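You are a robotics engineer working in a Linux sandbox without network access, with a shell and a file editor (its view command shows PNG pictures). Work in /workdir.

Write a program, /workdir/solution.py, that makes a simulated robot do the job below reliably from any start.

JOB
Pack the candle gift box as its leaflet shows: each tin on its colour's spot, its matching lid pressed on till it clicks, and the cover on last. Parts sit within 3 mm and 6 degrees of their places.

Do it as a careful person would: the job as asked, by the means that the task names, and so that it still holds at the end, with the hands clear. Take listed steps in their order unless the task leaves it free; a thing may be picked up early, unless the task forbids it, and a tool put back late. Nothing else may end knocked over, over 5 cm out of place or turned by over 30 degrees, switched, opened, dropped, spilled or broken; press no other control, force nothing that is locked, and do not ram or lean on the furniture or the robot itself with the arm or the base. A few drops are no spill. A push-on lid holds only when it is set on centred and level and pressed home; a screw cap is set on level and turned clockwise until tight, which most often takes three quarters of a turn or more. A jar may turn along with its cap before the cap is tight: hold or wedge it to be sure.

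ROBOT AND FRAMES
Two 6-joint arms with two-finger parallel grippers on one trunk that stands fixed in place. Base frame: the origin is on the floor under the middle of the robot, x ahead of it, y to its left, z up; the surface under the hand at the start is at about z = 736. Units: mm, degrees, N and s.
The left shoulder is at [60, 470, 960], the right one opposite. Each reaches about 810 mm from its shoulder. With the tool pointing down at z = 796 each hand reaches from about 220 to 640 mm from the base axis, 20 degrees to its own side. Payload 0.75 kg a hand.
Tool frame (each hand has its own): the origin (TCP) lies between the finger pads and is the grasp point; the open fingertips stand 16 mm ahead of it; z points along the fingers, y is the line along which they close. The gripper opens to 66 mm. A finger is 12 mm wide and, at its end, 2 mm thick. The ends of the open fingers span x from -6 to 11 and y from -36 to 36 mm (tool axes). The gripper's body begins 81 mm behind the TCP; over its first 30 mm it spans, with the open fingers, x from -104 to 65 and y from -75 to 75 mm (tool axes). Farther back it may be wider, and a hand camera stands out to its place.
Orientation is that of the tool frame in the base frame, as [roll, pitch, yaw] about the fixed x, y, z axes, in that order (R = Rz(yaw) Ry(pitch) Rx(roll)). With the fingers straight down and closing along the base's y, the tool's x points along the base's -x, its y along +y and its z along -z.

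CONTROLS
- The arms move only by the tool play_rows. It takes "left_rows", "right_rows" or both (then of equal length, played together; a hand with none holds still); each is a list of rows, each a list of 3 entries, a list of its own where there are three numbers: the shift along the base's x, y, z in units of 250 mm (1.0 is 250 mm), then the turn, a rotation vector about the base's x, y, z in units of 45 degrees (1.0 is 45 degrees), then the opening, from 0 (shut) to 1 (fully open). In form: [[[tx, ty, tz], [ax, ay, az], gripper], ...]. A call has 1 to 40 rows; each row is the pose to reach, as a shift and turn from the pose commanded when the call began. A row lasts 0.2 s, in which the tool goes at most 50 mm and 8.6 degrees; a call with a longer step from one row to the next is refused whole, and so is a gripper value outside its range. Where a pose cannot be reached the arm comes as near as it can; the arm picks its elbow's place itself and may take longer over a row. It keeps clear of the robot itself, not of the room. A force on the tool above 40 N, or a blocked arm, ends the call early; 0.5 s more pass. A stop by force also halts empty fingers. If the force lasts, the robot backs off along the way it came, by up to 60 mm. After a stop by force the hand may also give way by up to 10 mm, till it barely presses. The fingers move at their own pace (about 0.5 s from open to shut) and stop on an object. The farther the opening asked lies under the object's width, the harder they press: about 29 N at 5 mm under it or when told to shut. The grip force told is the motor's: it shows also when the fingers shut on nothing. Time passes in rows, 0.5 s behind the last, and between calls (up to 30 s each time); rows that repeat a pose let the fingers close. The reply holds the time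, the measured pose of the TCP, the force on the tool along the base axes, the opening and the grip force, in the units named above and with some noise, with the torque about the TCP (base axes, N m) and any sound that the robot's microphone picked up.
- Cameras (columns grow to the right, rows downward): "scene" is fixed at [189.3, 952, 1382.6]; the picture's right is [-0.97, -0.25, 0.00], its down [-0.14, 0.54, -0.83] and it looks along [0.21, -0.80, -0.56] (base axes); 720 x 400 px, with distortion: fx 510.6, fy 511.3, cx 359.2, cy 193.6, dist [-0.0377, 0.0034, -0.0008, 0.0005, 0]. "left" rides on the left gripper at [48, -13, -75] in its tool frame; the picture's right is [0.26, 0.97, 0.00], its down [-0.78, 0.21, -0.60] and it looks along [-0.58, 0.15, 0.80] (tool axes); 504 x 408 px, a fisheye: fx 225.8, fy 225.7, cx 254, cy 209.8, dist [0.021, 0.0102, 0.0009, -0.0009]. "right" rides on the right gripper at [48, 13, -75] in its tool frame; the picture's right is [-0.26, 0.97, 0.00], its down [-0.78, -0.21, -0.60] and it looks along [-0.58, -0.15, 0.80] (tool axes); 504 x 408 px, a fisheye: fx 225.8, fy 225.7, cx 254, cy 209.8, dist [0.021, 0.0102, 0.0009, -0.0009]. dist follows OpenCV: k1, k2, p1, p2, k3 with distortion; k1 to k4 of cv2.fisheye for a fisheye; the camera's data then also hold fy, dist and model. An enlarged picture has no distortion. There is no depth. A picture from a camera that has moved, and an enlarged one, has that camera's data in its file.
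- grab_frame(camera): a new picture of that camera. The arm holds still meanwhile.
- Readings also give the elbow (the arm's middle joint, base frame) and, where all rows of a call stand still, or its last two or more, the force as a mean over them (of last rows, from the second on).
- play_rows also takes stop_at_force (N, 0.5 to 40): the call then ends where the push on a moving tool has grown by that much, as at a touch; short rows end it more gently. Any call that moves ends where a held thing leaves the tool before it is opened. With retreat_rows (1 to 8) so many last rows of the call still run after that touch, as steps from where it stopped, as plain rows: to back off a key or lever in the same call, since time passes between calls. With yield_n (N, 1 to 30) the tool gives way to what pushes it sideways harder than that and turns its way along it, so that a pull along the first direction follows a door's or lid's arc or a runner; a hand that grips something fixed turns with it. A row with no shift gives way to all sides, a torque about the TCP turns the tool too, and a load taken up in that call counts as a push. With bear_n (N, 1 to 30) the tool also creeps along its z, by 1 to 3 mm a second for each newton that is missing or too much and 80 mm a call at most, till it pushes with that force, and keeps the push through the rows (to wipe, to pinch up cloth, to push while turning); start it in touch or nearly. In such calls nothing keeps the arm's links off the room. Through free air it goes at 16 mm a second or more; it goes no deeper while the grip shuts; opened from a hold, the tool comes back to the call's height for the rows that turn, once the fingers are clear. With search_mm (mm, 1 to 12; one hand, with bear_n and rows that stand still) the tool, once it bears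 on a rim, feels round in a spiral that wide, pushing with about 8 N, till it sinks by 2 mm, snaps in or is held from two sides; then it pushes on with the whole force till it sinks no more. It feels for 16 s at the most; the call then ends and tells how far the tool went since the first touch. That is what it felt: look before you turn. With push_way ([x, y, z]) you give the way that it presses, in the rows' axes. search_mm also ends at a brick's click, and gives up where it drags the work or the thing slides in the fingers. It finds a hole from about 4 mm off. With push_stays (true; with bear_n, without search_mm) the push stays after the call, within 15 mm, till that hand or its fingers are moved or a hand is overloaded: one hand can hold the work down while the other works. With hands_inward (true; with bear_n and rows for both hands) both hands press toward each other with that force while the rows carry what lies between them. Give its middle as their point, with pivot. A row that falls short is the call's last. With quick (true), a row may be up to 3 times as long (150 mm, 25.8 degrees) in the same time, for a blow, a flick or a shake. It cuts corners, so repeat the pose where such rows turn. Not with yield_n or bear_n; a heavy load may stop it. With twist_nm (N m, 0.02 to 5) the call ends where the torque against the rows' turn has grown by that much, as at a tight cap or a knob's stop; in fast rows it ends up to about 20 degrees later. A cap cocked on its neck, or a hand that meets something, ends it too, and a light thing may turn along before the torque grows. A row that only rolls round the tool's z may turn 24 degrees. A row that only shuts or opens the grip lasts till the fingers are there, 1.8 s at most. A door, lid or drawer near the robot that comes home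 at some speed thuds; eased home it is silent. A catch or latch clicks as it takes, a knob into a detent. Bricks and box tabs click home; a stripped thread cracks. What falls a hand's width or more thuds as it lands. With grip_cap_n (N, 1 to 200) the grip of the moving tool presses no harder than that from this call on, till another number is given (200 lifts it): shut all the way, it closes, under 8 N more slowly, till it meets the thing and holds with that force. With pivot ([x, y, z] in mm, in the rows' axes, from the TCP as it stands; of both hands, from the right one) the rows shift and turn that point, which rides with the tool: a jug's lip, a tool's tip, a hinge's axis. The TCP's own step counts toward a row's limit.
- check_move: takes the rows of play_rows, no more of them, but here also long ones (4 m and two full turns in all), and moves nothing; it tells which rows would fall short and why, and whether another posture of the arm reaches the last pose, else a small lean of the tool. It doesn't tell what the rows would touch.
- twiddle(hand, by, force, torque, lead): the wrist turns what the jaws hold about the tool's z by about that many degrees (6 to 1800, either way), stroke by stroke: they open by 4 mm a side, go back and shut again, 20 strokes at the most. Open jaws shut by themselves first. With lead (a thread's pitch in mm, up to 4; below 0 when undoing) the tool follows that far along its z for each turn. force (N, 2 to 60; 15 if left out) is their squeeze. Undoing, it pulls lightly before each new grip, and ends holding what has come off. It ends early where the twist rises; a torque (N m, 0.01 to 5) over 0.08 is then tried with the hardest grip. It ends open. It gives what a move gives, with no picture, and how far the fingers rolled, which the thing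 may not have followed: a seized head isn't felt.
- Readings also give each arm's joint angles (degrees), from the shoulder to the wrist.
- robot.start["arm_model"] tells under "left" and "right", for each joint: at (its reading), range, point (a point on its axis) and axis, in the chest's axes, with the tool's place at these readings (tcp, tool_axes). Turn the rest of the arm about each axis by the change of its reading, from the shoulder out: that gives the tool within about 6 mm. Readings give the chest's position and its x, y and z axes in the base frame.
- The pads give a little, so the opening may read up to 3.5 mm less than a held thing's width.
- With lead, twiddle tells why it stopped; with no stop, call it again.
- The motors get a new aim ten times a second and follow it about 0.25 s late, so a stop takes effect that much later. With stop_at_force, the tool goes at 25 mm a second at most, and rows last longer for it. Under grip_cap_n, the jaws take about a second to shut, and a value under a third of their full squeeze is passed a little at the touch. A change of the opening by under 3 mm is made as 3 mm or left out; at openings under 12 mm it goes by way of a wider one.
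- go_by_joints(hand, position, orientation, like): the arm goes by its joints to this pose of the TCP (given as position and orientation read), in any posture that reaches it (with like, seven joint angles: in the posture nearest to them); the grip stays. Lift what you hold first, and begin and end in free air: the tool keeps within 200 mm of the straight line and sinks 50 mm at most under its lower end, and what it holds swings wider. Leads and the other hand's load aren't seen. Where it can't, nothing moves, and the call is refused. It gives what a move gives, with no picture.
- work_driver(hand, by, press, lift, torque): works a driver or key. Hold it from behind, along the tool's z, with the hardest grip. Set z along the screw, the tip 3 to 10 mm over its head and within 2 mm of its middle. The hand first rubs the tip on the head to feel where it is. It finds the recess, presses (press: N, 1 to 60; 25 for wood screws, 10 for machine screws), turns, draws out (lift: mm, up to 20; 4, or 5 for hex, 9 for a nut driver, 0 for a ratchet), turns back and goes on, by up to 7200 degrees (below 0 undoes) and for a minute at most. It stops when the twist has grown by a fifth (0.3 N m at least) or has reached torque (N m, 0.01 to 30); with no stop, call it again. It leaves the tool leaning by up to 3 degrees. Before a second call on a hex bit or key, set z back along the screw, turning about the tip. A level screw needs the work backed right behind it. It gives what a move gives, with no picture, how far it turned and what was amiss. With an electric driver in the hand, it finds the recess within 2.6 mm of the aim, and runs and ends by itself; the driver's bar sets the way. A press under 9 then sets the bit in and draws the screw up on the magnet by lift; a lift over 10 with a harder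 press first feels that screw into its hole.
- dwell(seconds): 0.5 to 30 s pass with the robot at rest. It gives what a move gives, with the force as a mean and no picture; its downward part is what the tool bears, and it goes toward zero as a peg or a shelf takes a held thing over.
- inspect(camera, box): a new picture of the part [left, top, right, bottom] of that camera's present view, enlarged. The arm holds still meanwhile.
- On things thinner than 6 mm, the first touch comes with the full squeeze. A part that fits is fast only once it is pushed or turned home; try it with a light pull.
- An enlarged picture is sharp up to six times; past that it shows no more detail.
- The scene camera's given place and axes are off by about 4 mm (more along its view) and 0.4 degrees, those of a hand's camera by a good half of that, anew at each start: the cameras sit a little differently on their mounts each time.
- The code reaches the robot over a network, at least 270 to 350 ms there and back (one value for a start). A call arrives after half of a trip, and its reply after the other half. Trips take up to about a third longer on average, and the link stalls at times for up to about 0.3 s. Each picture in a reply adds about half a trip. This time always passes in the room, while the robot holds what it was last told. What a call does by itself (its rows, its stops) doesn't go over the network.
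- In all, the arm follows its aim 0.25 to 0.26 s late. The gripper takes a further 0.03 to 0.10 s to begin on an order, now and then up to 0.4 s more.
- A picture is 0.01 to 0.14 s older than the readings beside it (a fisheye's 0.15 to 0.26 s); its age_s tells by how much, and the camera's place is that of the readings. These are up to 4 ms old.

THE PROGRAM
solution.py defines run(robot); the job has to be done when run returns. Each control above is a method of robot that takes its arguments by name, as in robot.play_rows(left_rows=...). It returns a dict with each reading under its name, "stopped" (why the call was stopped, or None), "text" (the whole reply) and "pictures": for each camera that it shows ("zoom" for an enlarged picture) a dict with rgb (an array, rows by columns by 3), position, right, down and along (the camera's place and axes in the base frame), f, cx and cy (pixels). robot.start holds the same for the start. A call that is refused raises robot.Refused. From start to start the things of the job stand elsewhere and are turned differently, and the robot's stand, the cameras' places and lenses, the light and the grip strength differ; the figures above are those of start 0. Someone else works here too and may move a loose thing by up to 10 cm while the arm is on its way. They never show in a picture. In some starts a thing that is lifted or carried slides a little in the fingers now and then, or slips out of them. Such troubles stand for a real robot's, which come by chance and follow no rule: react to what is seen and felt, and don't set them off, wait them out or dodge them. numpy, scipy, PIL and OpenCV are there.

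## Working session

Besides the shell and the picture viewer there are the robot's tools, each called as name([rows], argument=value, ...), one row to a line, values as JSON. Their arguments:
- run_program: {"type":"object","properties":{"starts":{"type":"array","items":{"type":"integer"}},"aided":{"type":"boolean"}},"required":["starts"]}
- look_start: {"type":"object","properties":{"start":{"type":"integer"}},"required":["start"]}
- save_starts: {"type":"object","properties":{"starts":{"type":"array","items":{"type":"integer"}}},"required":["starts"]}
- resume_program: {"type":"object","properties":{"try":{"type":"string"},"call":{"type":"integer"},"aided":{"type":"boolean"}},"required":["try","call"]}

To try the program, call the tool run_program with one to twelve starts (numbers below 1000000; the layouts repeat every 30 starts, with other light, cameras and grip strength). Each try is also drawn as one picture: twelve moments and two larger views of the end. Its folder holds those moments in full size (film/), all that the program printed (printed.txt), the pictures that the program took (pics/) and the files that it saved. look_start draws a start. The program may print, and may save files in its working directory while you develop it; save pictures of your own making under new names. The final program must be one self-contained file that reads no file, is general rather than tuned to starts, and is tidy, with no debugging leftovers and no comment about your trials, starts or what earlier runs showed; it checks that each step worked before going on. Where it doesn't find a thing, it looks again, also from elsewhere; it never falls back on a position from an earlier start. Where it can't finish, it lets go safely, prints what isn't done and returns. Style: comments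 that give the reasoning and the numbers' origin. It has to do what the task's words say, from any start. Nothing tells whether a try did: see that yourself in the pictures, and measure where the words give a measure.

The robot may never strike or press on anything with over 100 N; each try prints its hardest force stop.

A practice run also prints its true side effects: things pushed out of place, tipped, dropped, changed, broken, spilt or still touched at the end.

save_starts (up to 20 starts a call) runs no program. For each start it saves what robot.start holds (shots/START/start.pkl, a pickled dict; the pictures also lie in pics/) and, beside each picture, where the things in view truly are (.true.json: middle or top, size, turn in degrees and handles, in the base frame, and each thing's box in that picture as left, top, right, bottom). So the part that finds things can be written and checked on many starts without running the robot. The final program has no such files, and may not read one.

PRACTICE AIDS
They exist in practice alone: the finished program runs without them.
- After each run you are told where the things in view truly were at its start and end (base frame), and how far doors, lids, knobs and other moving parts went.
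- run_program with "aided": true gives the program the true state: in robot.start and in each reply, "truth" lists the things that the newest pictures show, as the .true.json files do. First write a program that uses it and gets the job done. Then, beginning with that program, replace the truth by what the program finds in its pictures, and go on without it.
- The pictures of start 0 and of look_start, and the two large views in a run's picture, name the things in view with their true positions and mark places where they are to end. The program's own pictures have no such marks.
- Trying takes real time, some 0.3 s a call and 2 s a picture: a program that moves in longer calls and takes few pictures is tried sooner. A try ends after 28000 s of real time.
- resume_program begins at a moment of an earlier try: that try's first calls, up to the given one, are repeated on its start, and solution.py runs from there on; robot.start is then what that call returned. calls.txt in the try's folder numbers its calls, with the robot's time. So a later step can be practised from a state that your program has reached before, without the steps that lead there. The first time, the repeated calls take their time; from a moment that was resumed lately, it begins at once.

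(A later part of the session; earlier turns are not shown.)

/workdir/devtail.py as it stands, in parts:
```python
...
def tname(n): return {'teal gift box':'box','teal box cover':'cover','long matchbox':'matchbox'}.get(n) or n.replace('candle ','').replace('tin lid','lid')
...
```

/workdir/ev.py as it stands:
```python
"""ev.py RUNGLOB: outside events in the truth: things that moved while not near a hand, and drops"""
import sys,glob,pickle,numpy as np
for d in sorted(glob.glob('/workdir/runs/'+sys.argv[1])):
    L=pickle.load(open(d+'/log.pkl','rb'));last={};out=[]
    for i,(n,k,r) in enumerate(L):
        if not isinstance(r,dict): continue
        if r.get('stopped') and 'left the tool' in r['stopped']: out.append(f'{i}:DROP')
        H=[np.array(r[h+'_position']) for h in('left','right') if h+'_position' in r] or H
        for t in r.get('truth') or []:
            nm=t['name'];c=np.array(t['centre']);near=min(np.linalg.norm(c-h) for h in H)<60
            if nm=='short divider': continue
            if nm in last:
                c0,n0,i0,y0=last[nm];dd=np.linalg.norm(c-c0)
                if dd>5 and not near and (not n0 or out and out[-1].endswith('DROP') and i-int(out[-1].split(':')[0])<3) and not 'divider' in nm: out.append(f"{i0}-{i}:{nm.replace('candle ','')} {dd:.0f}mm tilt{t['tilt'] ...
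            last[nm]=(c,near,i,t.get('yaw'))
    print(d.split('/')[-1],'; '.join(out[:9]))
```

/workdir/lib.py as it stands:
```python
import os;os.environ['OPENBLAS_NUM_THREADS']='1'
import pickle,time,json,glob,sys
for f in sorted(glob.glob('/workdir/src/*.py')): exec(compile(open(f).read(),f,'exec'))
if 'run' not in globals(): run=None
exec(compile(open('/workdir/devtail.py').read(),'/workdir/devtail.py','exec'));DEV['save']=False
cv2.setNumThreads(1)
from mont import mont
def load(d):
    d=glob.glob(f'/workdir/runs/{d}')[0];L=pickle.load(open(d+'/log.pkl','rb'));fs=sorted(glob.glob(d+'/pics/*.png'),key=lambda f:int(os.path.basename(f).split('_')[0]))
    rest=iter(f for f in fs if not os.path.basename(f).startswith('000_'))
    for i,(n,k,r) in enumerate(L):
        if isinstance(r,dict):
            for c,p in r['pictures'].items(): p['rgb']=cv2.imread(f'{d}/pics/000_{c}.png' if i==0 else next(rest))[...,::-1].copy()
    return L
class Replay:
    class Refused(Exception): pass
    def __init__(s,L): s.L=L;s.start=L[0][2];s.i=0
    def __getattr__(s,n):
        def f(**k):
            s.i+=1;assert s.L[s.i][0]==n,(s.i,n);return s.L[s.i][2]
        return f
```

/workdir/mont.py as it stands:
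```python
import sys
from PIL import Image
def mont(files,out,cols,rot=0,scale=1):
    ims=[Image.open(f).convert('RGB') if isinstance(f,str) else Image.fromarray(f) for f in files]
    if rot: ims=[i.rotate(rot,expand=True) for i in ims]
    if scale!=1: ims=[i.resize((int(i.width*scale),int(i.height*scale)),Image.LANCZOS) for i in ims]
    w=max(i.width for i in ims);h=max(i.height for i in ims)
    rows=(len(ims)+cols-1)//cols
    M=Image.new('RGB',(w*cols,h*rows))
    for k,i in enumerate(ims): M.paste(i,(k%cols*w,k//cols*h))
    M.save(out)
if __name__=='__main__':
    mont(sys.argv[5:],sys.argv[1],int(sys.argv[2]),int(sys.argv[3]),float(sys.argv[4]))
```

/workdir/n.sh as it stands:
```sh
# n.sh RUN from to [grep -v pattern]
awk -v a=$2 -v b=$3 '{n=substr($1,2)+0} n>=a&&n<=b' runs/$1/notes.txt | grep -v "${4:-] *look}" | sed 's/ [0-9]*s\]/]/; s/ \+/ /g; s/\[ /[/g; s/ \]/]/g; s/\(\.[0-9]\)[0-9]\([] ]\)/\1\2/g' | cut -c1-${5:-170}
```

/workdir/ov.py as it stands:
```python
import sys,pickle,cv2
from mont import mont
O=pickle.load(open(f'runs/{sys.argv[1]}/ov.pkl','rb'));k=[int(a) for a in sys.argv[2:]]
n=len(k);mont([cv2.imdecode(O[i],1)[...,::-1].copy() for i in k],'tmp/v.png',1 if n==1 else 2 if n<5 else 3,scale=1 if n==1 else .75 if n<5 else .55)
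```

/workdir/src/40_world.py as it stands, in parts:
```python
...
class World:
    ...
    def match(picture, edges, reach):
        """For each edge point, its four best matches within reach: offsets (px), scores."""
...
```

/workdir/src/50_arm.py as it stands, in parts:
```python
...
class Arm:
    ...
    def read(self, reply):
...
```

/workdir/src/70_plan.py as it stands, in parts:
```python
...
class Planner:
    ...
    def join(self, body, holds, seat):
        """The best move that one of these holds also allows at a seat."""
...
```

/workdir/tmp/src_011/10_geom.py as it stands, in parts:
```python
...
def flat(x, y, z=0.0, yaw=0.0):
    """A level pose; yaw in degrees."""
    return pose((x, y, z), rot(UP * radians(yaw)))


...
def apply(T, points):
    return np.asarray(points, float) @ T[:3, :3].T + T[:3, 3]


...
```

run_program(starts=[1,6,7,17,8,11,13,16], aided=true)

```text
start 1: the program ran to its end; ended at 2371 s after 1198 calls; force stops 0; side effects: gs matches is still touched; picture: runs/014_start1/film.png
truly, at the start (base frame, mm): teal gift box middle [499.0, 121.0, 753.0], turned -93.0 degrees; long divider middle [406.0, 379.0, 755.0], turned -98.0 degrees; short divider middle [370.0, 384.0, 755.0], turned -98.0 degrees; short divider middle [334.0, 389.0, 755.0], turned -98.0 degrees; purple candle tin middle [618.0, -133.0, 757.0], turned -146.0 degrees; pink candle tin middle [396.0, -206.0, 757.0], turned -116.0 degrees; yellow candle tin middle [616.0, -227.0, 757.0], turned -92.0 degrees; green candle tin middle [505.0, -126.0, 757.0], turned -81.0 degrees; blue candle tin middle [509.0, -44.0, 757.0], turned -63.0 degrees; orange candle tin middle [485.0, -218.0, 757.0], turned -51.0 degrees; long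 matchbox middle [383.0, 191.0, 757.0], turned -68.0 degrees; teal box cover middle [514.0, 376.0, 765.0], turned -92.0 degrees; purple tin lid middle [304.0, -20.0, 743.0], turned -100.0 degrees; pink tin lid middle [401.0, -112.0, 743.0], turned -90.0 degrees; yellow tin lid middle [305.0, -188.0, 743.0], turned -97.0 degrees; green tin lid middle [386.0, 69.0, 743.0], turned -101.0 degrees
truly, at the end (base frame, mm): teal gift box middle [503.0, 115.0, 753.0], turned -93.0 degrees; long divider middle [503.0, 129.0, 753.0], turned -93.0 degrees; short divider middle [502.0, 98.0, 753.0], turned -3.0 degrees; short divider middle [505.0, 159.0, 753.0], turned -2.0 degrees; purple candle tin middle [537.0, 188.0, 760.0], turned -104.0 degrees; pink candle tin middle [533.0, 129.0, 760.0], turned -60.0 degrees; yellow candle tin middle [531.0, 68.0, 760.0], turned -21.0 degrees; green candle tin middle [476.0, 190.0, 760.0], turned 1.0 degrees; blue candle tin middle [474.0, 129.0, 760.0], turned -37.0 degrees; orange candle tin middle [470.0, 70.0, 760.0], turned -40.0 degrees; long matchbox middle [241.0, 15.0, 807.0], turned -20.0 degrees; teal box cover middle [503.0, 348.0, 765.0], turned -92.0 degrees; purple tin lid middle [537.0, 188.0, 776.0], turned -94.0 degrees; pink tin lid middle [533.0, 129.0, 776.0], turned -61.0 degrees; yellow tin lid middle [531.0, 68.0, 776.0], turned -41.0 degrees; green tin lid middle [476.0, 190.0, 776.0], turned 147.0 degrees
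Setback: stopped in row 8 (left hand): the held thing left the tool
Setback: something is in the left hand's way
Setback: the matchbox does not go in
Setback: something is in the left hand's way
Setback: the matchbox does not go in
Setback: the matchbox does not go in
Could not clear the hands: the matchbox does not go in
Not done: pink tin, purple tin, matchbox, cover
TRUE 16 [('matchbox', (261.7, 9)), ('cover', (233.5, 0)), ('blue lid', (173.5, 0))] tilt 9
{'BLOCKED': 43, 'CENTRE': 1, 'FIND': 9, 'REFIT': 9, 'relay': 0}

start 6: the program ran to its end; ended at 1327 s after 688 calls; force stops 0; side effects: none; picture: runs/014_start6/film.png
truly, at the start (base frame, mm): teal gift box middle [501.0, 179.0, 763.0], turned -93.0 degrees; long divider middle [457.0, 413.0, 765.0], turned -85.0 degrees; short divider middle [421.0, 410.0, 765.0], turned -85.0 degrees; short divider middle [386.0, 407.0, 765.0], turned -85.0 degrees; purple candle tin middle [624.0, -78.0, 767.0], turned -131.0 degrees; pink candle tin middle [453.0, -150.0, 767.0], turned -111.0 degrees; yellow candle tin middle [719.0, -163.0, 767.0], turned -134.0 degrees; green candle tin middle [540.0, -76.0, 767.0], turned -80.0 degrees; blue candle tin middle [537.0, 4.0, 767.0], turned -69.0 degrees; orange candle tin middle [538.0, -160.0, 767.0], turned -46.0 degrees; long matchbox middle [384.0, 224.0, 767.0], turned -100.0 degrees; teal box cover middle [566.0, 438.0, 775.0], turned -91.0 degrees; purple tin lid middle [369.0, 13.0, 753.0], turned -70.0 degrees; pink tin lid middle [456.0, -69.0, 753.0], turned -98.0 degrees; yellow tin lid middle [350.0, -161.0, 753.0], turned -96.0 degrees; green tin lid middle [385.0, 94.0, 753.0], turned -90.0 degrees
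truly, at the end (base frame, mm): teal gift box middle [500.0, 178.0, 763.0], turned -93.0 degrees; teal box cover middle [500.0, 178.0, 790.0], turned -93.0 degrees; mould tube middle [350.0, -306.0, 781.0], turned -91.0 degrees; red tip plug middle [348.0, -385.0, 757.0], turned -91.0 degrees; brass wing nut middle [330.0, -522.0, 757.0], turned -79.0 degrees; mould tube middle [428.0, -307.0, 781.0], turned -91.0 degrees; red tip plug middle [426.0, -386.0, 757.0], turned -91.0 degrees; divider rack middle [419.0, 410.0, 753.0], turned -86.0 degrees; mould tube middle [506.0, -309.0, 781.0], turned -91.0 degrees; red tip plug middle [504.0, -388.0, 757.0], turned -91.0 degrees; mould stand middle [419.0, -594.0, 803.0], turned -91.0 degrees; mould tube middle [584.0, -311.0, 781.0], turned -91.0 degrees; red tip plug middle [582.0, -390.0, 757.0], turned -91.0 degrees; pouring plate middle [543.0, -597.0, 763.0], turned -91.0 degrees; plate rest middle [543.0, -597.0, 752.0], turned -91.0 degrees
The gift box is packed.
TRUE 15 [('matchbox', (1.8, 0)), ('green lid', (1.8, 0)), ('yellow lid', (1.7, 0))] tilt 0
{'BLOCKED': 0, 'CENTRE': 1, 'FIND': 2, 'REFIT': 0, 'relay': 0}

start 7: the program ran to its end; ended at 1472 s after 786 calls; force stops 0; side effects: none; picture: runs/014_start7/film.png
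truly, at the start (base frame, mm): teal gift box middle [510.0, 176.0, 763.0], turned -86.0 degrees; long divider middle [367.0, 416.0, 765.0], turned -87.0 degrees; short divider middle [331.0, 414.0, 765.0], turned -87.0 degrees; short divider middle [295.0, 411.0, 765.0], turned -87.0 degrees; purple candle tin middle [587.0, -75.0, 767.0], turned -129.0 degrees; pink candle tin middle [415.0, -148.0, 767.0], turned -90.0 degrees; yellow candle tin middle [691.0, -83.0, 767.0], turned -106.0 degrees; green candle tin middle [503.0, -76.0, 767.0], turned -78.0 degrees; blue candle tin middle [493.0, 13.0, 767.0], turned -68.0 degrees; orange candle tin middle [506.0, -164.0, 767.0], turned -41.0 degrees; long matchbox middle [314.0, 228.0, 767.0], turned -63.0 degrees; teal box cover middle [470.0, 419.0, 775.0], turned -90.0 degrees; purple tin lid middle [310.0, 13.0, 753.0], turned -79.0 degrees; pink tin lid middle [420.0, -67.0, 753.0], turned -90.0 degrees; yellow tin lid middle [343.0, -181.0, 753.0], turned -87.0 degrees; green tin lid middle [368.0, 105.0, 753.0], turned -65.0 degrees
truly, at the end (base frame, mm): teal gift box middle [510.0, 175.0, 763.0], turned -87.0 degrees; teal box cover middle [510.0, 175.0, 790.0], turned -86.0 degrees; red tip plug middle [323.0, -392.0, 757.0], turned -89.0 degrees; mould tube middle [322.0, -313.0, 781.0], turned -89.0 degrees; divider rack middle [328.0, 414.0, 753.0], turned -85.0 degrees; brass wing nut middle [310.0, -530.0, 757.0], turned -77.0 degrees; red tip plug middle [401.0, -391.0, 757.0], turned -89.0 degrees; mould tube middle [400.0, -312.0, 781.0], turned -89.0 degrees; blue candle middle [280.0, 651.0, 806.0], turned -89.0 degrees; red candle middle [234.0, 650.0, 806.0], turned -89.0 degrees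; yellow candle middle [326.0, 652.0, 806.0], turned -89.0 degrees; green candle middle [188.0, 650.0, 806.0], turned -89.0 degrees; red tip plug middle [479.0, -390.0, 757.0], turned -89.0 degrees; mould tube middle [478.0, -311.0, 781.0], turned -89.0 degrees; mould stand middle [402.0, -599.0, 803.0], turned -89.0 degrees; candle rack middle [281.0, 679.0, 756.0], turned -89.0 degrees
Setback: the orange tin is not where it was
Setback: something is in the left hand's way
Setback: something is in the left hand's way
The gift box is packed.
TRUE 16 [('yellow tin', (1.9, 0)), ('yellow lid', (1.9, 0)), ('blue tin', (1.3, 0))] tilt 0
{'BLOCKED': 10, 'CENTRE': 2, 'FIND': 4, 'REFIT': 3, 'relay': 0}

start 17: the program ran to its end; ended at 2273 s after 1079 calls; force stops 0; side effects: none; picture: runs/014_start17/film.png
truly, at the start (base frame, mm): teal gift box middle [564.0, -6.0, 757.0], turned -80.0 degrees; long divider middle [493.0, 239.0, 759.0], turned -85.0 degrees; short divider middle [457.0, 236.0, 759.0], turned -85.0 degrees; short divider middle [421.0, 233.0, 759.0], turned -85.0 degrees; purple candle tin middle [709.0, -243.0, 761.0], turned -125.0 degrees; pink candle tin middle [549.0, -341.0, 761.0], turned -108.0 degrees; yellow candle tin middle [770.0, -322.0, 761.0], turned -80.0 degrees; green candle tin middle [626.0, -250.0, 761.0], turned -74.0 degrees; blue candle tin middle [618.0, -166.0, 761.0], turned -57.0 degrees; orange candle tin middle [643.0, -334.0, 761.0], turned -36.0 degrees; long matchbox middle [433.0, 58.0, 761.0], turned -87.0 degrees; teal box cover middle [597.0, 263.0, 769.0], turned -85.0 degrees; purple tin lid middle [456.0, -184.0, 747.0], turned -90.0 degrees; pink tin lid middle [533.0, -261.0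, 747.0], turned -84.0 degrees; yellow tin lid middle [474.0, -361.0, 747.0], turned -85.0 degrees; green tin lid middle [430.0, -52.0, 747.0], turned -77.0 degrees
truly, at the end (base frame, mm): teal gift box middle [568.0, -18.0, 757.0], turned -84.0 degrees; long divider middle [567.0, -5.0, 757.0], turned -84.0 degrees; short divider middle [570.0, -35.0, 757.0], turned 6.0 degrees; short divider middle [564.0, 25.0, 757.0], turned 6.0 degrees; purple candle tin middle [591.0, 59.0, 764.0], turned -89.0 degrees; green candle tin middle [530.0, 52.0, 764.0], turned -39.0 degrees; blue candle tin middle [535.0, -7.0, 764.0], turned -24.0 degrees; long matchbox middle [578.0, -110.0, 764.0], turned -174.0 degrees; teal box cover middle [597.0, 263.0, 769.0], turned -85.0 degrees; purple tin lid middle [591.0, 59.0, 781.0], turned -53.0 degrees; pink tin lid middle [597.0, -1.0, 781.0], turned -46.0 degrees; yellow tin lid middle [603.0, -61.0, 781.0], turned -35.0 degrees; green tin lid middle [530.0, 52.0, 781.0], turned -57.0 degrees; blue tin lid middle [535.0, -7.0, 781.0], turned -50.0 degrees; orange tin lid middle [543.0, -67.0, 781.0], turned -75.0 degrees; green candle middle [261.0, 453.0, 800.0], turned -85.0 degrees
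Setback: the right arm cannot reach [539.  -4. 780.]
Setback: something is in the right hand's way
Setback: something is in the right hand's way
Setback: no arm can bring the cover to its place
Setback: no arm can bring the cover to its place
Setback: no arm can bring the cover to its place
Setback: no arm can bring the cover to its place
Setback: no arm can bring the cover to its place
Setback: no arm can bring the cover to its place
Setback: no arm can bring the cover to its place
Setback: no arm can bring the cover to its place
Setback: no arm can bring the cover to its place
Setback: no arm can bring the cover to its place
Not done: cover
TRUE 15 [('cover', (282.9, 0)), ('blue tin', (1.7, 0)), ('matchbox', (1.6, 0))] tilt 0
{'BLOCKED': 3, 'CENTRE': 6, 'FIND': 13, 'REFIT': 4, 'relay': 0}

start 8: the program ran to its end; ended at 1429 s after 775 calls; force stops 0; side effects: none; picture: runs/014_start8/film.png
truly, at the start (base frame, mm): teal gift box middle [440.0, 207.0, 753.0], turned -84.0 degrees; long divider middle [351.0, 430.0, 756.0], turned -93.0 degrees; short divider middle [315.0, 432.0, 756.0], turned -93.0 degrees; short divider middle [279.0, 434.0, 756.0], turned -93.0 degrees; purple candle tin middle [591.0, -32.0, 758.0], turned -128.0 degrees; pink candle tin middle [412.0, -134.0, 758.0], turned -108.0 degrees; yellow candle tin middle [605.0, -129.0, 758.0], turned -96.0 degrees; green candle tin middle [488.0, -43.0, 758.0], turned -74.0 degrees; blue candle tin middle [482.0, 46.0, 758.0], turned -46.0 degrees; orange candle tin middle [496.0, -127.0, 758.0], turned -40.0 degrees; long matchbox middle [330.0, 220.0, 758.0], turned -81.0 degrees; teal box cover middle [460.0, 470.0, 765.0], turned -85.0 degrees; purple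 tin lid middle [315.0, 38.0, 744.0], turned -81.0 degrees; pink tin lid middle [399.0, -52.0, 744.0], turned -80.0 degrees; yellow tin lid middle [324.0, -132.0, 744.0], turned -91.0 degrees; green tin lid middle [322.0, 112.0, 744.0], turned -89.0 degrees
truly, at the end (base frame, mm): teal gift box middle [436.0, 205.0, 753.0], turned -86.0 degrees; teal box cover middle [437.0, 204.0, 781.0], turned -86.0 degrees; divider rack middle [311.0, 433.0, 743.0], turned -92.0 degrees; red tip plug middle [331.0, -371.0, 748.0], turned -85.0 degrees; mould tube middle [324.0, -292.0, 772.0], turned -85.0 degrees; brass wing nut middle [327.0, -510.0, 748.0], turned -73.0 degrees; red tip plug middle [408.0, -364.0, 748.0], turned -85.0 degrees; mould tube middle [402.0, -286.0, 772.0], turned -85.0 degrees; mould stand middle [423.0, -572.0, 794.0], turned -85.0 degrees; red tip plug middle [486.0, -358.0, 748.0], turned -85.0 degrees; mould tube middle [479.0, -279.0, 772.0], turned -85.0 degrees; red tip plug middle [564.0, -351.0, 748.0], turned -85.0 degrees; pouring plate middle [548.0, -561.0, 753.0], turned -85.0 degrees; mould tube middle [557.0, -272.0, 772.0], turned -85.0 degrees; plate rest middle [548.0, -561.0, 743.0], turned -85.0 degrees; gift box leaflet middle [664.0, 245.0, 870.0], turned -84.0 degrees
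Setback: stopped in row 7 (right hand): the held thing left the tool
Setback: stopped in row 4 (right hand): the held thing left the tool
Setback: stopped in row 8 (left hand): the held thing left the tool
The gift box is packed.
TRUE 15 [('orange tin', (2.0, 0)), ('yellow tin', (1.8, 0)), ('yellow lid', (1.8, 0))] tilt 0
{'BLOCKED': 0, 'CENTRE': 4, 'FIND': 5, 'REFIT': 1, 'relay': 0}

start 11: the program ran to its end; ended at 1373 s after 701 calls; force stops 0; side effects: none; picture: runs/014_start11/film.png
truly, at the start (base frame, mm): teal gift box middle [552.0, 143.0, 763.0], turned -87.0 degrees; long divider middle [487.0, 384.0, 765.0], turned -96.0 degrees; short divider middle [451.0, 387.0, 765.0], turned -96.0 degrees; short divider middle [415.0, 391.0, 765.0], turned -96.0 degrees; purple candle tin middle [619.0, -134.0, 767.0], turned -142.0 degrees; pink candle tin middle [436.0, -198.0, 767.0], turned -118.0 degrees; yellow candle tin middle [724.0, -182.0, 767.0], turned -77.0 degrees; green candle tin middle [528.0, -123.0, 767.0], turned -84.0 degrees; blue candle tin middle [536.0, -39.0, 767.0], turned -67.0 degrees; orange candle tin middle [520.0, -206.0, 767.0], turned -50.0 degrees; long matchbox middle [391.0, 165.0, 767.0], turned -68.0 degrees; teal box cover middle [592.0, 388.0, 775.0], turned -95.0 degrees; purple tin lid middle [365.0, -29.0, 753.0], turned -103.0 degrees; pink tin lid middle [450.0, -114.0, 753.0], turned -102.0 degrees; yellow tin lid middle [334.0, -193.0, 753.0], turned -93.0 degrees; green tin lid middle [411.0, 51.0, 753.0], turned -79.0 degrees
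truly, at the end (base frame, mm): teal gift box middle [552.0, 142.0, 763.0], turned -88.0 degrees; teal box cover middle [551.0, 141.0, 790.0], turned -87.0 degrees; mould tube middle [322.0, -338.0, 781.0], turned -95.0 degrees; mould tube middle [399.0, -345.0, 781.0], turned -95.0 degrees; red tip plug middle [314.0, -417.0, 757.0], turned -95.0 degrees; red tip plug middle [392.0, -424.0, 757.0], turned -95.0 degrees; mould tube middle [477.0, -353.0, 781.0], turned -95.0 degrees; red tip plug middle [469.0, -432.0, 757.0], turned -95.0 degrees; brass wing nut middle [286.0, -553.0, 757.0], turned -83.0 degrees; divider rack middle [447.0, 388.0, 753.0], turned -95.0 degrees; mould tube middle [554.0, -360.0, 781.0], turned -95.0 degrees; red tip plug middle [547.0, -439.0, 757.0], turned -95.0 degrees; mould stand middle [369.0, -631.0, 803.0], turned -95.0 degrees; pouring plate middle [493.0, -643.0, 763.0], turned -95.0 degrees; plate rest middle [493.0, -643.0, 752.0], turned -95.0 degrees; mould leaflet middle [671.0, -660.0, 879.0], turned -95.0 degrees
The gift box is packed.
TRUE 15 [('green tin', (1.9, 0)), ('green lid', (1.9, 0)), ('cover', (1.4, 0))] tilt 0
{'BLOCKED': 0, 'CENTRE': 1, 'FIND': 2, 'REFIT': 4, 'relay': 0}

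start 13: the program ran to its end; ended at 1282 s after 679 calls; force stops 0; side effects: none; picture: runs/014_start13/film.png
truly, at the start (base frame, mm): teal gift box middle [553.0, 140.0, 753.0], turned -101.0 degrees; long divider middle [475.0, 364.0, 755.0], turned -98.0 degrees; short divider middle [439.0, 369.0, 755.0], turned -98.0 degrees; short divider middle [403.0, 374.0, 755.0], turned -98.0 degrees; purple candle tin middle [613.0, -142.0, 757.0], turned -136.0 degrees; pink candle tin middle [434.0, -209.0, 757.0], turned -128.0 degrees; yellow candle tin middle [702.0, -212.0, 757.0], turned -100.0 degrees; green candle tin middle [533.0, -134.0, 757.0], turned -90.0 degrees; blue candle tin middle [558.0, -33.0, 757.0], turned -77.0 degrees; orange candle tin middle [520.0, -214.0, 757.0], turned -67.0 degrees; long matchbox middle [417.0, 161.0, 757.0], turned -104.0 degrees; teal box cover middle [598.0, 376.0, 765.0], turned -96.0 degrees; purple tin lid middle [367.0, -40.0, 743.0], turned -101.0 degrees; pink tin lid middle [448.0, -115.0, 743.0], turned -93.0 degrees; yellow tin lid middle [348.0, -206.0, 743.0], turned -99.0 degrees; green tin lid middle [382.0, 45.0, 743.0], turned -118.0 degrees
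truly, at the end (base frame, mm): teal gift box middle [555.0, 140.0, 753.0], turned -101.0 degrees; teal box cover middle [555.0, 138.0, 780.0], turned -101.0 degrees; mould tube middle [321.0, -347.0, 771.0], turned -96.0 degrees; red tip plug middle [313.0, -426.0, 748.0], turned -96.0 degrees; mould tube middle [399.0, -355.0, 771.0], turned -96.0 degrees; red tip plug middle [391.0, -434.0, 748.0], turned -96.0 degrees; brass wing nut middle [284.0, -561.0, 747.0], turned -84.0 degrees; divider rack middle [439.0, 369.0, 743.0], turned -98.0 degrees; mould tube middle [476.0, -363.0, 771.0], turned -96.0 degrees; red tip plug middle [468.0, -442.0, 748.0], turned -96.0 degrees; yellow candle middle [441.0, 611.0, 796.0], turned -96.0 degrees; mould stand middle [366.0, -640.0, 793.0], turned -96.0 degrees; candle rack middle [399.0, 643.0, 746.0], turned -96.0 degrees; mould tube middle [554.0, -371.0, 771.0], turned -96.0 degrees; red tip plug middle [546.0, -450.0, 748.0], turned -96.0 degrees; pouring plate middle [490.0, -653.0, 753.0], turned -96.0 degrees
Setback: the pink tin is not where it was
The gift box is packed.
TRUE 16 [('cover', (2.0, 0)), ('yellow lid', (2.0, 0)), ('pink lid', (1.9, 0))] tilt 0
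{'BLOCKED': 0, 'CENTRE': 0, 'FIND': 5, 'REFIT': 1, 'relay': 0}

start 16: the program ran to its end; ended at 1205 s after 652 calls; force stops 0; side effects: none; picture: runs/014_start16/film.png
truly, at the start (base frame, mm): teal gift box middle [460.0, 185.0, 750.0], turned -91.0 degrees; long divider middle [345.0, 403.0, 752.0], turned -88.0 degrees; short divider middle [310.0, 402.0, 752.0], turned -88.0 degrees; short divider middle [274.0, 401.0, 752.0], turned -88.0 degrees; purple candle tin middle [585.0, -71.0, 754.0], turned -128.0 degrees; pink candle tin middle [417.0, -171.0, 754.0], turned -110.0 degrees; yellow candle tin middle [690.0, -138.0, 754.0], turned -81.0 degrees; green candle tin middle [503.0, -69.0, 754.0], turned -81.0 degrees; blue candle tin middle [527.0, 17.0, 754.0], turned -72.0 degrees; orange candle tin middle [579.0, -157.0, 754.0], turned -52.0 degrees; long matchbox middle [324.0, 195.0, 754.0], turned -98.0 degrees; teal box cover middle [480.0, 435.0, 762.0], turned -86.0 degrees; purple tin lid middle [327.0, -1.0, 740.0], turned -83.0 degrees; pink tin lid middle [431.0, -77.0, 740.0], turned -93.0 degrees; yellow tin lid middle [331.0, -175.0, 740.0], turned -74.0 degrees; green tin lid middle [332.0, 81.0, 740.0], turned -74.0 degrees
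truly, at the end (base frame, mm): teal gift box middle [464.0, 186.0, 750.0], turned -90.0 degrees; teal box cover middle [465.0, 185.0, 777.0], turned -90.0 degrees; red tip plug middle [328.0, -394.0, 745.0], turned -88.0 degrees; mould tube middle [325.0, -315.0, 768.0], turned -88.0 degrees; divider rack middle [308.0, 402.0, 740.0], turned -87.0 degrees; brass wing nut middle [319.0, -532.0, 744.0], turned -76.0 degrees; red tip plug middle [406.0, -391.0, 745.0], turned -88.0 degrees; mould tube middle [403.0, -312.0, 768.0], turned -88.0 degrees; red tip plug middle [484.0, -388.0, 745.0], turned -88.0 degrees; mould tube middle [481.0, -309.0, 768.0], turned -88.0 degrees; mould stand middle [411.0, -599.0, 790.0], turned -88.0 degrees; red tip plug middle [562.0, -385.0, 745.0], turned -88.0 degrees; mould tube middle [559.0, -306.0, 768.0], turned -88.0 degrees; pouring plate middle [536.0, -594.0, 750.0], turned -88.0 degrees; plate rest middle [536.0, -594.0, 739.0], turned -88.0 degrees
The gift box is packed.
TRUE 15 [('pink lid', (1.8, 0)), ('purple lid', (1.6, 0)), ('pink tin', (1.5, 0))] tilt 0
{'BLOCKED': 0, 'CENTRE': 0, 'FIND': 3, 'REFIT': 0, 'relay': 0}
```

```bash
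cd /workdir && python ev.py '014_*' | cut -c1-330; grep -h "TROUBLE\|FALLEN\|ADOPT\|MOVE matchbox" runs/014_start1/notes.txt | cut -c1-130; echo; grep -h "TROUBLE\|DRAW\|BLOCKED" runs/014_start17/notes.txt | head -8 | cut -c1-130; echo;  grep -h "TROUBLE\|BLOCKED\|MOVE" runs/014_start7/notes.txt | grep -B1 "TROUBLE\|BLOCKED" | tr '\n' ' '; grep -h "FALLEN\|ADOPT" runs/014_start8/notes.txt
```

```text
014_start1 39-40:teal box cover 30mm tilt0 turn0; 231:DROP; 230-231:green tin 94mm tilt0 turn26; 230-231:long matchbox 44mm tilt0 turn17; 230-231:green tin lid 17mm tilt0 turn-4
014_start11 
014_start13 262-263:pink tin 53mm tilt0 turn-2
014_start16 
014_start17 
014_start6 
014_start7 112-113:orange tin 86mm tilt0 turn1
014_start8 113:DROP; 138-139:blue tin 38mm tilt0 turn1; 240:DROP; 239-240:yellow tin 23mm tilt0 turn0; 348:DROP; 347-348:purple tin 95mm tilt0 turn12
[231 463s] TROUBLE stopped in row 8 (left hand): the held thing left the tool
[235 469s] FALLEN green tin 1 0.21 (array([355.85, 99.95, 818.45]), 105.71)
[705 1390s] MOVE matchbox
[786 1541s] TROUBLE something is in the left hand's way
[879 1723s] TROUBLE the matchbox does not go in
[919 1807s] TROUBLE something is in the left hand's way
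[1012 1995s] TROUBLE the matchbox does not go in
[1105 2184s] TROUBLE the matchbox does not go in

[61 142s] DRAW 36 2.99
[73 174s] TROUBLE the right arm cannot reach [539. -4. 780.]
[250 529s] BLOCKED
[260 547s] BLOCKED
[573 1185s] TROUBLE something is in the right hand's way
[758 1562s] BLOCKED
[774 1596s] TROUBLE something is in the right hand's way
[1006 2062s] TROUBLE no arm can bring the cover to its place

[112 228s] MOVE orange tin [114 234s] TROUBLE the orange tin is not where it was -- [347 685s] MOVE orange lid [364 717s] BLOCKED [370 728s] BLOCKED -- [511 984s] MOVE pink lid [532 1026s] TROUBLE something is in the left hand's way [566 1085s] MOVE pink lid [583 1118s] BLOCKED [591 1133s] BLOCKED [599 1147s] TROUBLE something is in the left hand's way [606 1158s] BLOCKED [611 1164s] BLOCKED [615 1169s] BLOCKED [620 1176s] BLOCKED [626 1185s] BLOCKED [630 1189s] BLOCKED [352 658s] FALLEN purple tin 1 0.46 (array([475.43, 130.09, 793.73]), 144.20)
[358 676s] FALLEN purple tin 3 0.95 (array([454.18, 152.58, 802.9 ]), 4.67)
[358 676s] ADOPT purple tin (107, 0.85) [453.02 153.77 44.2 ] 0.58
```

```bash
cd /workdir && bash n.sh 014_start1 705 740 | grep -v settle| cut -c1-140 | head -20; cat > tt.py <<'E'
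"""tt.py RUN name-substring from to: truth of a thing in the box frame when it changes"""
from lib import *
L=pickle.load(open(f'runs/{sys.argv[1]}/log.pkl','rb'));last=None;B=None;o=[]
for i,(n,k,r) in enumerate(L[:int(sys.argv[4])+1]):
    for t in isinstance(r,dict) and r.get('truth') or []:
        if t['name']=='teal gift box': B=flat(*t['centre'][:2],t['foot_top_z'][0],t['yaw'])
        if i>=int(sys.argv[3]) and tname(t['name'])==sys.argv[2]:
            v=np.r_[t['centre'] if sys.argv[2]=='box' else apply(inv(B),t['centre']),t['yaw'],t['tilt']]
            if last is None or np.abs(v-last).max()>float((sys.argv+[1.5])[5]): o.append(f'{i}:'+','.join(f'{x:.0f}' for x in v));last=v
print(*o)
E
python tt.py 014_start1 matchbox 705 740; python tt.py 014_start17 box 0 1080 2.5
```

```text
[705] closed (51, 0.98) [0.8 0. 0.]
[705] PLAN matchbox 2.9 ('left', 20, 'box', array([497.19, 27.2]), 0)
[705] MOVE matchbox
[715] gripped matchbox 19.4 [0.5 0.0 -0.5 -0.0 0.1 0.3] [0.2 -0.7 1.6]
[718] own (119, 0.67) (202, 0.62) off [-2.4 -0.2 51.0 -1.0 0.3 -0.3] slid [1.7 -0.4 -0.5 0.7 0.0 0.1] 19.4 [-1.7 2.1 0.1]
[720] own (114, 0.64) (179, 0.67) off [0.3 0.0 35.1 -0.3 -0.1 0.0] slid [1.7 -0.4 -0.7 0.8 -0.0 0.1] 19.4 [-4.8 7. 0.3]
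[727] down 20.4 short 5.0 [3. -1.1 2.6]
[728] down 11.4 short 2.7 [-3.8 7.1 1.9]
[729] down 0.7 short 8.8 [-3.3 4.9 9.7]
[730] own (115, 0.45) (145, 0.57) off [3.2 0.1 9.4 -0.5 -0.4 -0.1] slid [1.6 -0.1 -0.7 1.3 0.0 0.5] 19.4 [-3.3 4.9 9.7]
[730] BLOCKED
[732] REFIT [('matchbox', (116, 0.34), (102, 0.55))]
[732] own (102, 0.55) (185, 0.50) off [3.7 0.0 35.6 0.2 18.8 0.8] slid [0.1 -0.2 1.6 0.3 19.0 0.1] 19.4 [1.7 -1.5 -2.4]
[740] down 20.4 short 4.1 [0.4 2.7 4.2]
705:-109,-118,21,-51,0 716:-108,-117,48,-51,0 717:91,-18,76,-3,1 719:91,-15,60,-3,0 721:92,-12,54,-3,0 722:90,-17,58,-3,1 723:89,-15,56,-3,1 726:91,-15,56,-3,1 727:91,-15,51,-3,4 728:90,-17,44,-3,15 729:92,-17,41,-2,19 731:91,-18,69,-2,19 733:91,-31,59,-3,0 734:88,-29,54,-3,1 735:91,-29,56,-3,0 736:90,-30,54,-3,1 738:91,-30,59,-3,0 739:91,-31,57,-3,1 740:91,-30,51,-3,6
0:564,-6,757,-80,0 75:561,-7,757,-79,0 139:562,-4,757,-78,0 275:565,-4,757,-80,0 285:568,-4,757,-81,0 395:568,-7,757,-82,0 405:567,-10,757,-83,0 408:567,-13,757,-83,0 482:567,-16,757,-84,0
```

```bash
cd /workdir && bash n.sh 014_start1 706 720 xx | grep look | cut -c1-140; grep "FOUND\|REFIT" runs/014_start1/notes.txt | grep matchbox | cut -c1-120;  python - <<'E'
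import pickle
O=pickle.load(open('runs/014_start1/ov.pkl','rb'));print([k for k in O if 705<k<721])
E
python ov.py 014_start1 709 720
```

```text
[707] look left 0.2s jump [-0. 0.4 0. 0. 0. 0.1] err [-0.3 -0.7] spread 18.2 dz 0.4 missed []
[709] look left 0.2s jump [-0.1 -0.2 0.1 -0. 0.1 -0.1] err [-0.4 -0.8] spread 18.2 dz 0.4 missed []
[718] look left 0.4s jump [0.3 0.8 -0.1 0.1 -0.1 -0.1] err [-0.3 -1.3] spread 15.9 dz 0.4 missed []
[720] look left 0.2s jump [-0.1 -0.4 0.2 0. 0. -0.] err [-0.3 -1.5] spread 15.5 dz 0.4 missed []
[0 0s] FOUND [('box', (352, 0.88)), ('rack', (187, 0.89)), ('matchbox', (56, 0.92))]
[235 469s] REFIT [('matchbox', (88, 0.0), (90, 0.55)), ('green lid', (37, 0.08), (32, 0.62))]
[546 1083s] REFIT [('matchbox', (38, 0.26), (32, 0.5))]
[732 1442s] REFIT [('matchbox', (116, 0.34), (102, 0.55))]
[917 1802s] REFIT [('matchbox', (44, 0.15), (32, 0.46))]
[933 1833s] REFIT [('matchbox', (27, 0.14), (30, 0.43))]
[999 1968s] REFIT [('matchbox', (29, 0.20), (39, 0.43))]
[707, 709, 718, 720]
```

View /workdir/tmp/v.png

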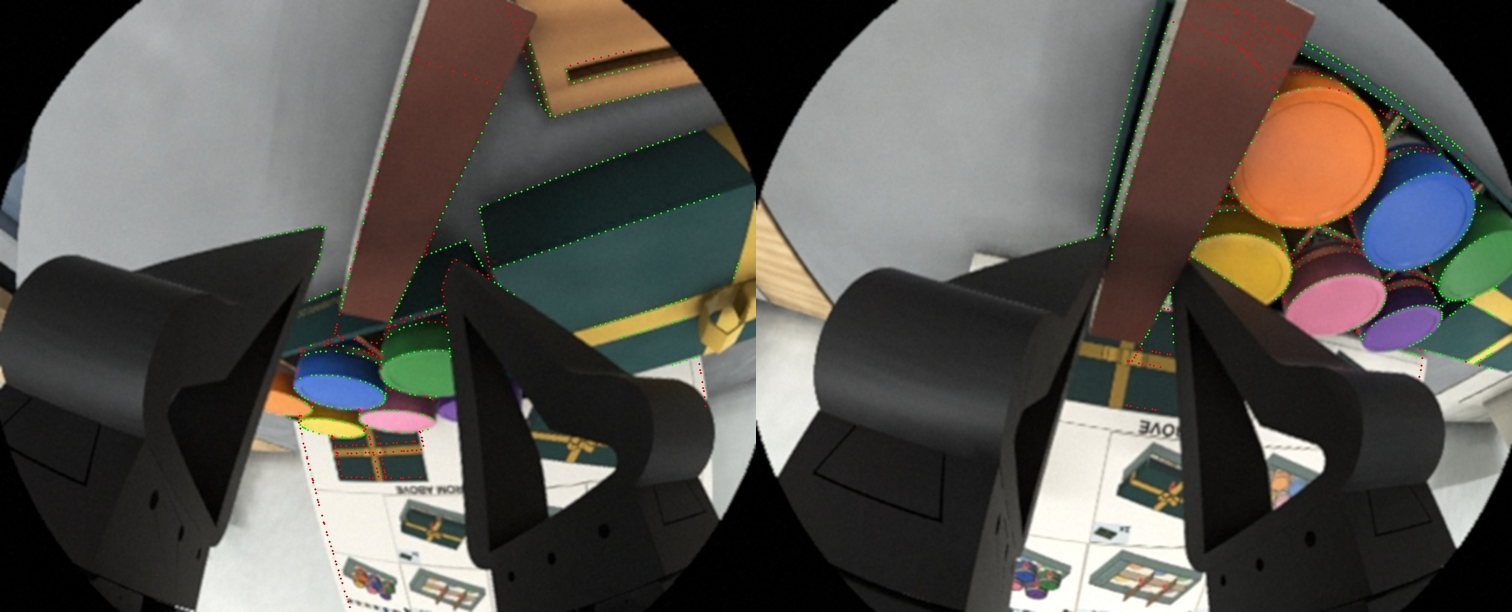

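```bash
cd /workdir && f(){ bash n.sh $@ | sed 's/ slid.*\] \([0-9.]* \[\)/ \1/' | cut -c1-110; }; f 014_start7 522 533; python tt.py 014_start7 "pink lid" 520 534 1.2; f 014_start7 580 600 | grep -v "settle [1-9]"; python tt.py 014_start7 "pink lid" 578 600 1.2; python tt.py 014_start7 "pink tin" 500 600 1.2; f 014_start17 61 74
```

```text
[522] own (73, 0.91) (27, 0.29) off [-1.8 1.7 20.1 0.5 0.3 0.1] 51.5 [1.7 -0.8 0.7]
[522] settle 0 [-2.1 -0.8 -6.2 -0.0 0.6 -0.1]
[523] settle 1 [3.9 1.2 2.7 0.0 -0.6 0.1]
[524] settle 2 [3.0 -0.6 2.9 -0.3 -0.5 0.4]
[525] settle 3 [2.2 -1.2 1.8 -0.2 -0.2 -0.0]
[526] settle 4 [0.8 -0.3 0.9 -0.3 -0.0 0.1]
[527] settle 5 [2.2 -0.2 2.6 -0.3 -0.7 0.0]
[528] settle 6 [1.7 -0.9 2.1 -0.2 -0.4 -0.0]
[529] settle 7 [0.7 0.1 1.5 0.0 -0.2 -0.]
[530] down 0.7 short 0.8 [2.1 -1.2 1.6]
[531] own (70, 0.78) (20, 0.15) off [-0.8 0.4 1.6 0.0 -0.0 0.3] 51.5 [2.1 -1.2 1.6]
[531] true [-0.8 -1.1]
[531] settle 0 [-0.8 -1.1 -1.1 0. 0. 0.]
[532] settle 1 [-1.8 2.6 -9.2 0.5 0.7 0.0]
[532] TROUBLE something is in the left hand's way
520:-13,34,77,-143,1 521:-14,33,61,-143,1 523:-12,27,52,-144,1 524:-14,27,52,-144,0 526:-13,30,54,-144,0 527:-14,28,52,-144,1 529:-13,30,53,-144,0 530:-14,31,42,-143,1 532:-10,32,50,-143,4 533:-10,34,76,-143,4 534:164,-148,22,-69,5
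[582] down 0.7 short 5.3 [0.6 0.9 8.1]
[583] own (63, 0.76) (21, 0.76) off [1.7 0.3 6.0 0.0 -0. -0.0] 51.5 [0.6 0.9 8.1]
[583] BLOCKED
[585] own (60, 0.75) (9, 0.0) off [-1.7 -0.0 19.1 0.0 1.0 -0.1] 51.5 [8.6 -3.6 -2.2]
[585] settle 0 [1.0 -0.7 -5.1 -0.7 -0.7 0.1]
[590] down 0.7 short 5.3 [-3.2 2. 7.2]
[591] own (67, 0.64) (14, 0.71) off [1.0 0.1 6.2 0.1 1.0 -0.3] 51.5 [-3.2 2. 7.2]
[591] BLOCKED
[593] own (68, 0.76) (21, 0.85) off [1.8 -0.9 19.4 0.2 -1.0 -0.2] 51.5 [7. -3.4 -1.]
[593] settle 0 [-0.3 1.6 -5.6 0.5 0.9 0.2]
[596] down 0.7 short 2.2 [-0.1 0. 3.2]
[597] shove 2.5 [0.9 -0.6 6.3]
[598] own (58, 0.74) (18, 0.27) off [0.8 0.2 2.4 0.1 -0.6 0.1] 51.5 [0.9 -0.6 6.3]
[598] true [0.6 -1.1]
[598] settle 0 [0.6 -1.1 -1.9 0. 0. 0.]
[599] TROUBLE something is in the left hand's way
578:-12,32,53,-68,10 579:-14,34,56,-68,10 580:-14,32,54,-68,10 581:-12,33,56,-68,10 582:-12,34,48,-68,11 584:-14,31,61,-69,11 586:-13,32,54,-69,11 587:-12,33,57,-68,10 588:-13,32,54,-69,11 589:-13,32,57,-68,10 590:-12,33,48,-69,12 592:-13,32,62,-68,11 594:-12,31,55,-68,12 595:-14,32,57,-68,12 596:-14,32,45,-68,11 599:-11,36,48,-68,12 600:-11,36,76,-68,13
500:-14,31,24,-42,0 532:-12,34,24,-41,0 557:-14,31,25,-41,0 560:-15,31,24,-41,1 591:-15,29,24,-42,0 597:-14,31,25,-41,2 599:-14,32,24,-42,0
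[61] PLAN first short divider 24.7 ('left', 34, 'box', array([556.78, 28.6]), 0)
[61] DRAW 36 2.99
[66] settle 0 [-1.7 -0.7 -3.3 -0.6 0.4 -0.2]
[67] settle 1 [2.9 2.0 5.1 0.6 -0.5 0.3]
[68] settle 2 [0.2 0.2 -0.9 0.1 0. -0.0]
[69] settle 0 [2.6 1.7 3.9 0.4 -0.5 -0.1]
[70] settle 1 [-1.6 0.4 1.8 -0.0 0.1 0.1]
[71] settle 2 [2.5 2.0 1.9 0.4 -0.5 0.0]
[72] settle 3 [1.2 0.3 1.6 0.1 -0.2 0.]
[73] gripped box 2.2 [1.7 0.2 1.5 0.0 -0.3 -0.1] [-1.5 -1.2 -0.9]
[73] TROUBLE the right arm cannot reach [539. -4. 780.]
```

```bash
cd /workdir && f(){ bash n.sh $@ | sed 's/ slid.*\] \([0-9.]* \[\)/ \1/' | cut -c1-110; }; python tt.py 014_start7 "pink lid" 535 578 1.2; f 014_start7 566 579 | grep -v settle;  python tt.py 014_start7 "orange lid" 347 378 1.2; f 014_start7 347 364 | grep -v settle; cat > sl.py <<'E'
"""sl.py RUNGLOB: true tilt of each held thing at the end of the lift, after the carry, and before going in"""
import sys,glob,pickle,re,numpy as np
from lib import tname
for d in sorted(glob.glob('/workdir/runs/'+sys.argv[1])):
    L=pickle.load(open(d+'/log.pkl','rb'));N=open(d+'/notes.txt').read().split('\n');o=[]
    for j,l in enumerate(N):
        m=re.match(r'\[(\d+) .*\] gripped (.*?) \d',l)
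        if not m or 'short' in l: continue
        i=int(m[1]);e=next((int(x[1:].split()[0]) for x in N[j+1:] if re.search('down|TROUBLE',x)),i)
        v=[t['tilt'] for k in range(i-1,e) for t in L[k][2].get('truth') or [] if tname(t['name'])==m[2]]
        if v and max(v)>=4: o.append(f"{i} {m[2]} {v[:5]}")
    print(d[-11:],*o)
E
python sl.py '01[34]*'
```

```text
535:164,-148,22,-69,5 536:166,-145,18,-68,0 538:165,-146,7,-68,0 560:169,-143,7,-68,0 573:171,-142,35,-68,1 574:-15,31,76,-68,0 576:-11,32,61,-68,10 578:-12,32,53,-68,10
[566] own (108, 0.87) (221, 0.61) off [-0.9 0.6 0. 0. 0. -0.] slid None 65.9 [-1.7 0.7 -1.6]
[566] gauge (105, 0.87) [0.2 -0.3 -0.5 -0.7 -0.1 -0.]
[566] placed pink tin [1.1 0. 0.]
[566] PLAN pink lid 0.3 ('left', 10, 'pink tin', array([546.22, 191.5]), 0)
[566] MOVE pink lid
[572] gripped pink lid 51.5 [-1.5 0.7 -0.5 0.5 0.1 0.1] [0.5 -2. 4.6]
[575] own (63, 0.80) (32, 0.90) off [-1.2 0.5 33.6 1.7 -10. 0.2] 51.5 [-3.4 1.8 -0.5]
[577] own (63, 0.76) (17, 0.82) off [1.2 -1.7 18.6 0.2 -0.2 0.0] 51.5 [-6.5 3. 0.3]

[347] own (104, 0.78) (297, 0.58) off [0.3 -0.5 -0. -0. 0. 0.] slid None 65.9 [-0.5 0.7 -2.4]
[347] gauge (97, 0.80) [-0.4 -0.3 -0.6 -0.6 0.9 0.]
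[347] placed yellow tin [0.6 -0. 0.]
[347] PLAN orange lid 0.5 ('left', 10, 'orange tin', array([489.46, 126.9]), 0)
[347] MOVE orange lid
[354] gripped orange lid 51.8 [-0.6 -0.3 -0.1 -0.1 0.0 0.1] [-2.8 3.8 3.4]
[357] own (73, 0.68) (47, 0.87) off [1.7 2.2 36.7 0.4 -0.8 0.3] 51.8 [2.5 -1.4 -2.5]
[359] own (72, 0.84) (21, 0.76) off [-0. 1.3 18.4 -0.3 -0.1 0.0] 51.8 [1.9 -1.1 1.8]
[363] down 0.7 short 6.9 [-0.5 0.4 5.5]
[364] REFIT [('orange tin', (25, 0.44), (20, 0.75))]
[364] own (74, 0.89) (20, 0.75) off [1.1 -0.3 7.1 0.2 4.7 -0.1] 51.8 [-0.5 0.4 5.5]
[364] BLOCKED
/013_start0
013_start17
/013_start3
/013_start5
/013_start6
/013_start7
/014_start1
014_start11
014_start13
014_start16
014_start17
/014_start6
/014_start7 572 pink lid [0, 0, 1, 0, 0]
/014_start8 618 matchbox [0, 0, 1, 4, 4]
```

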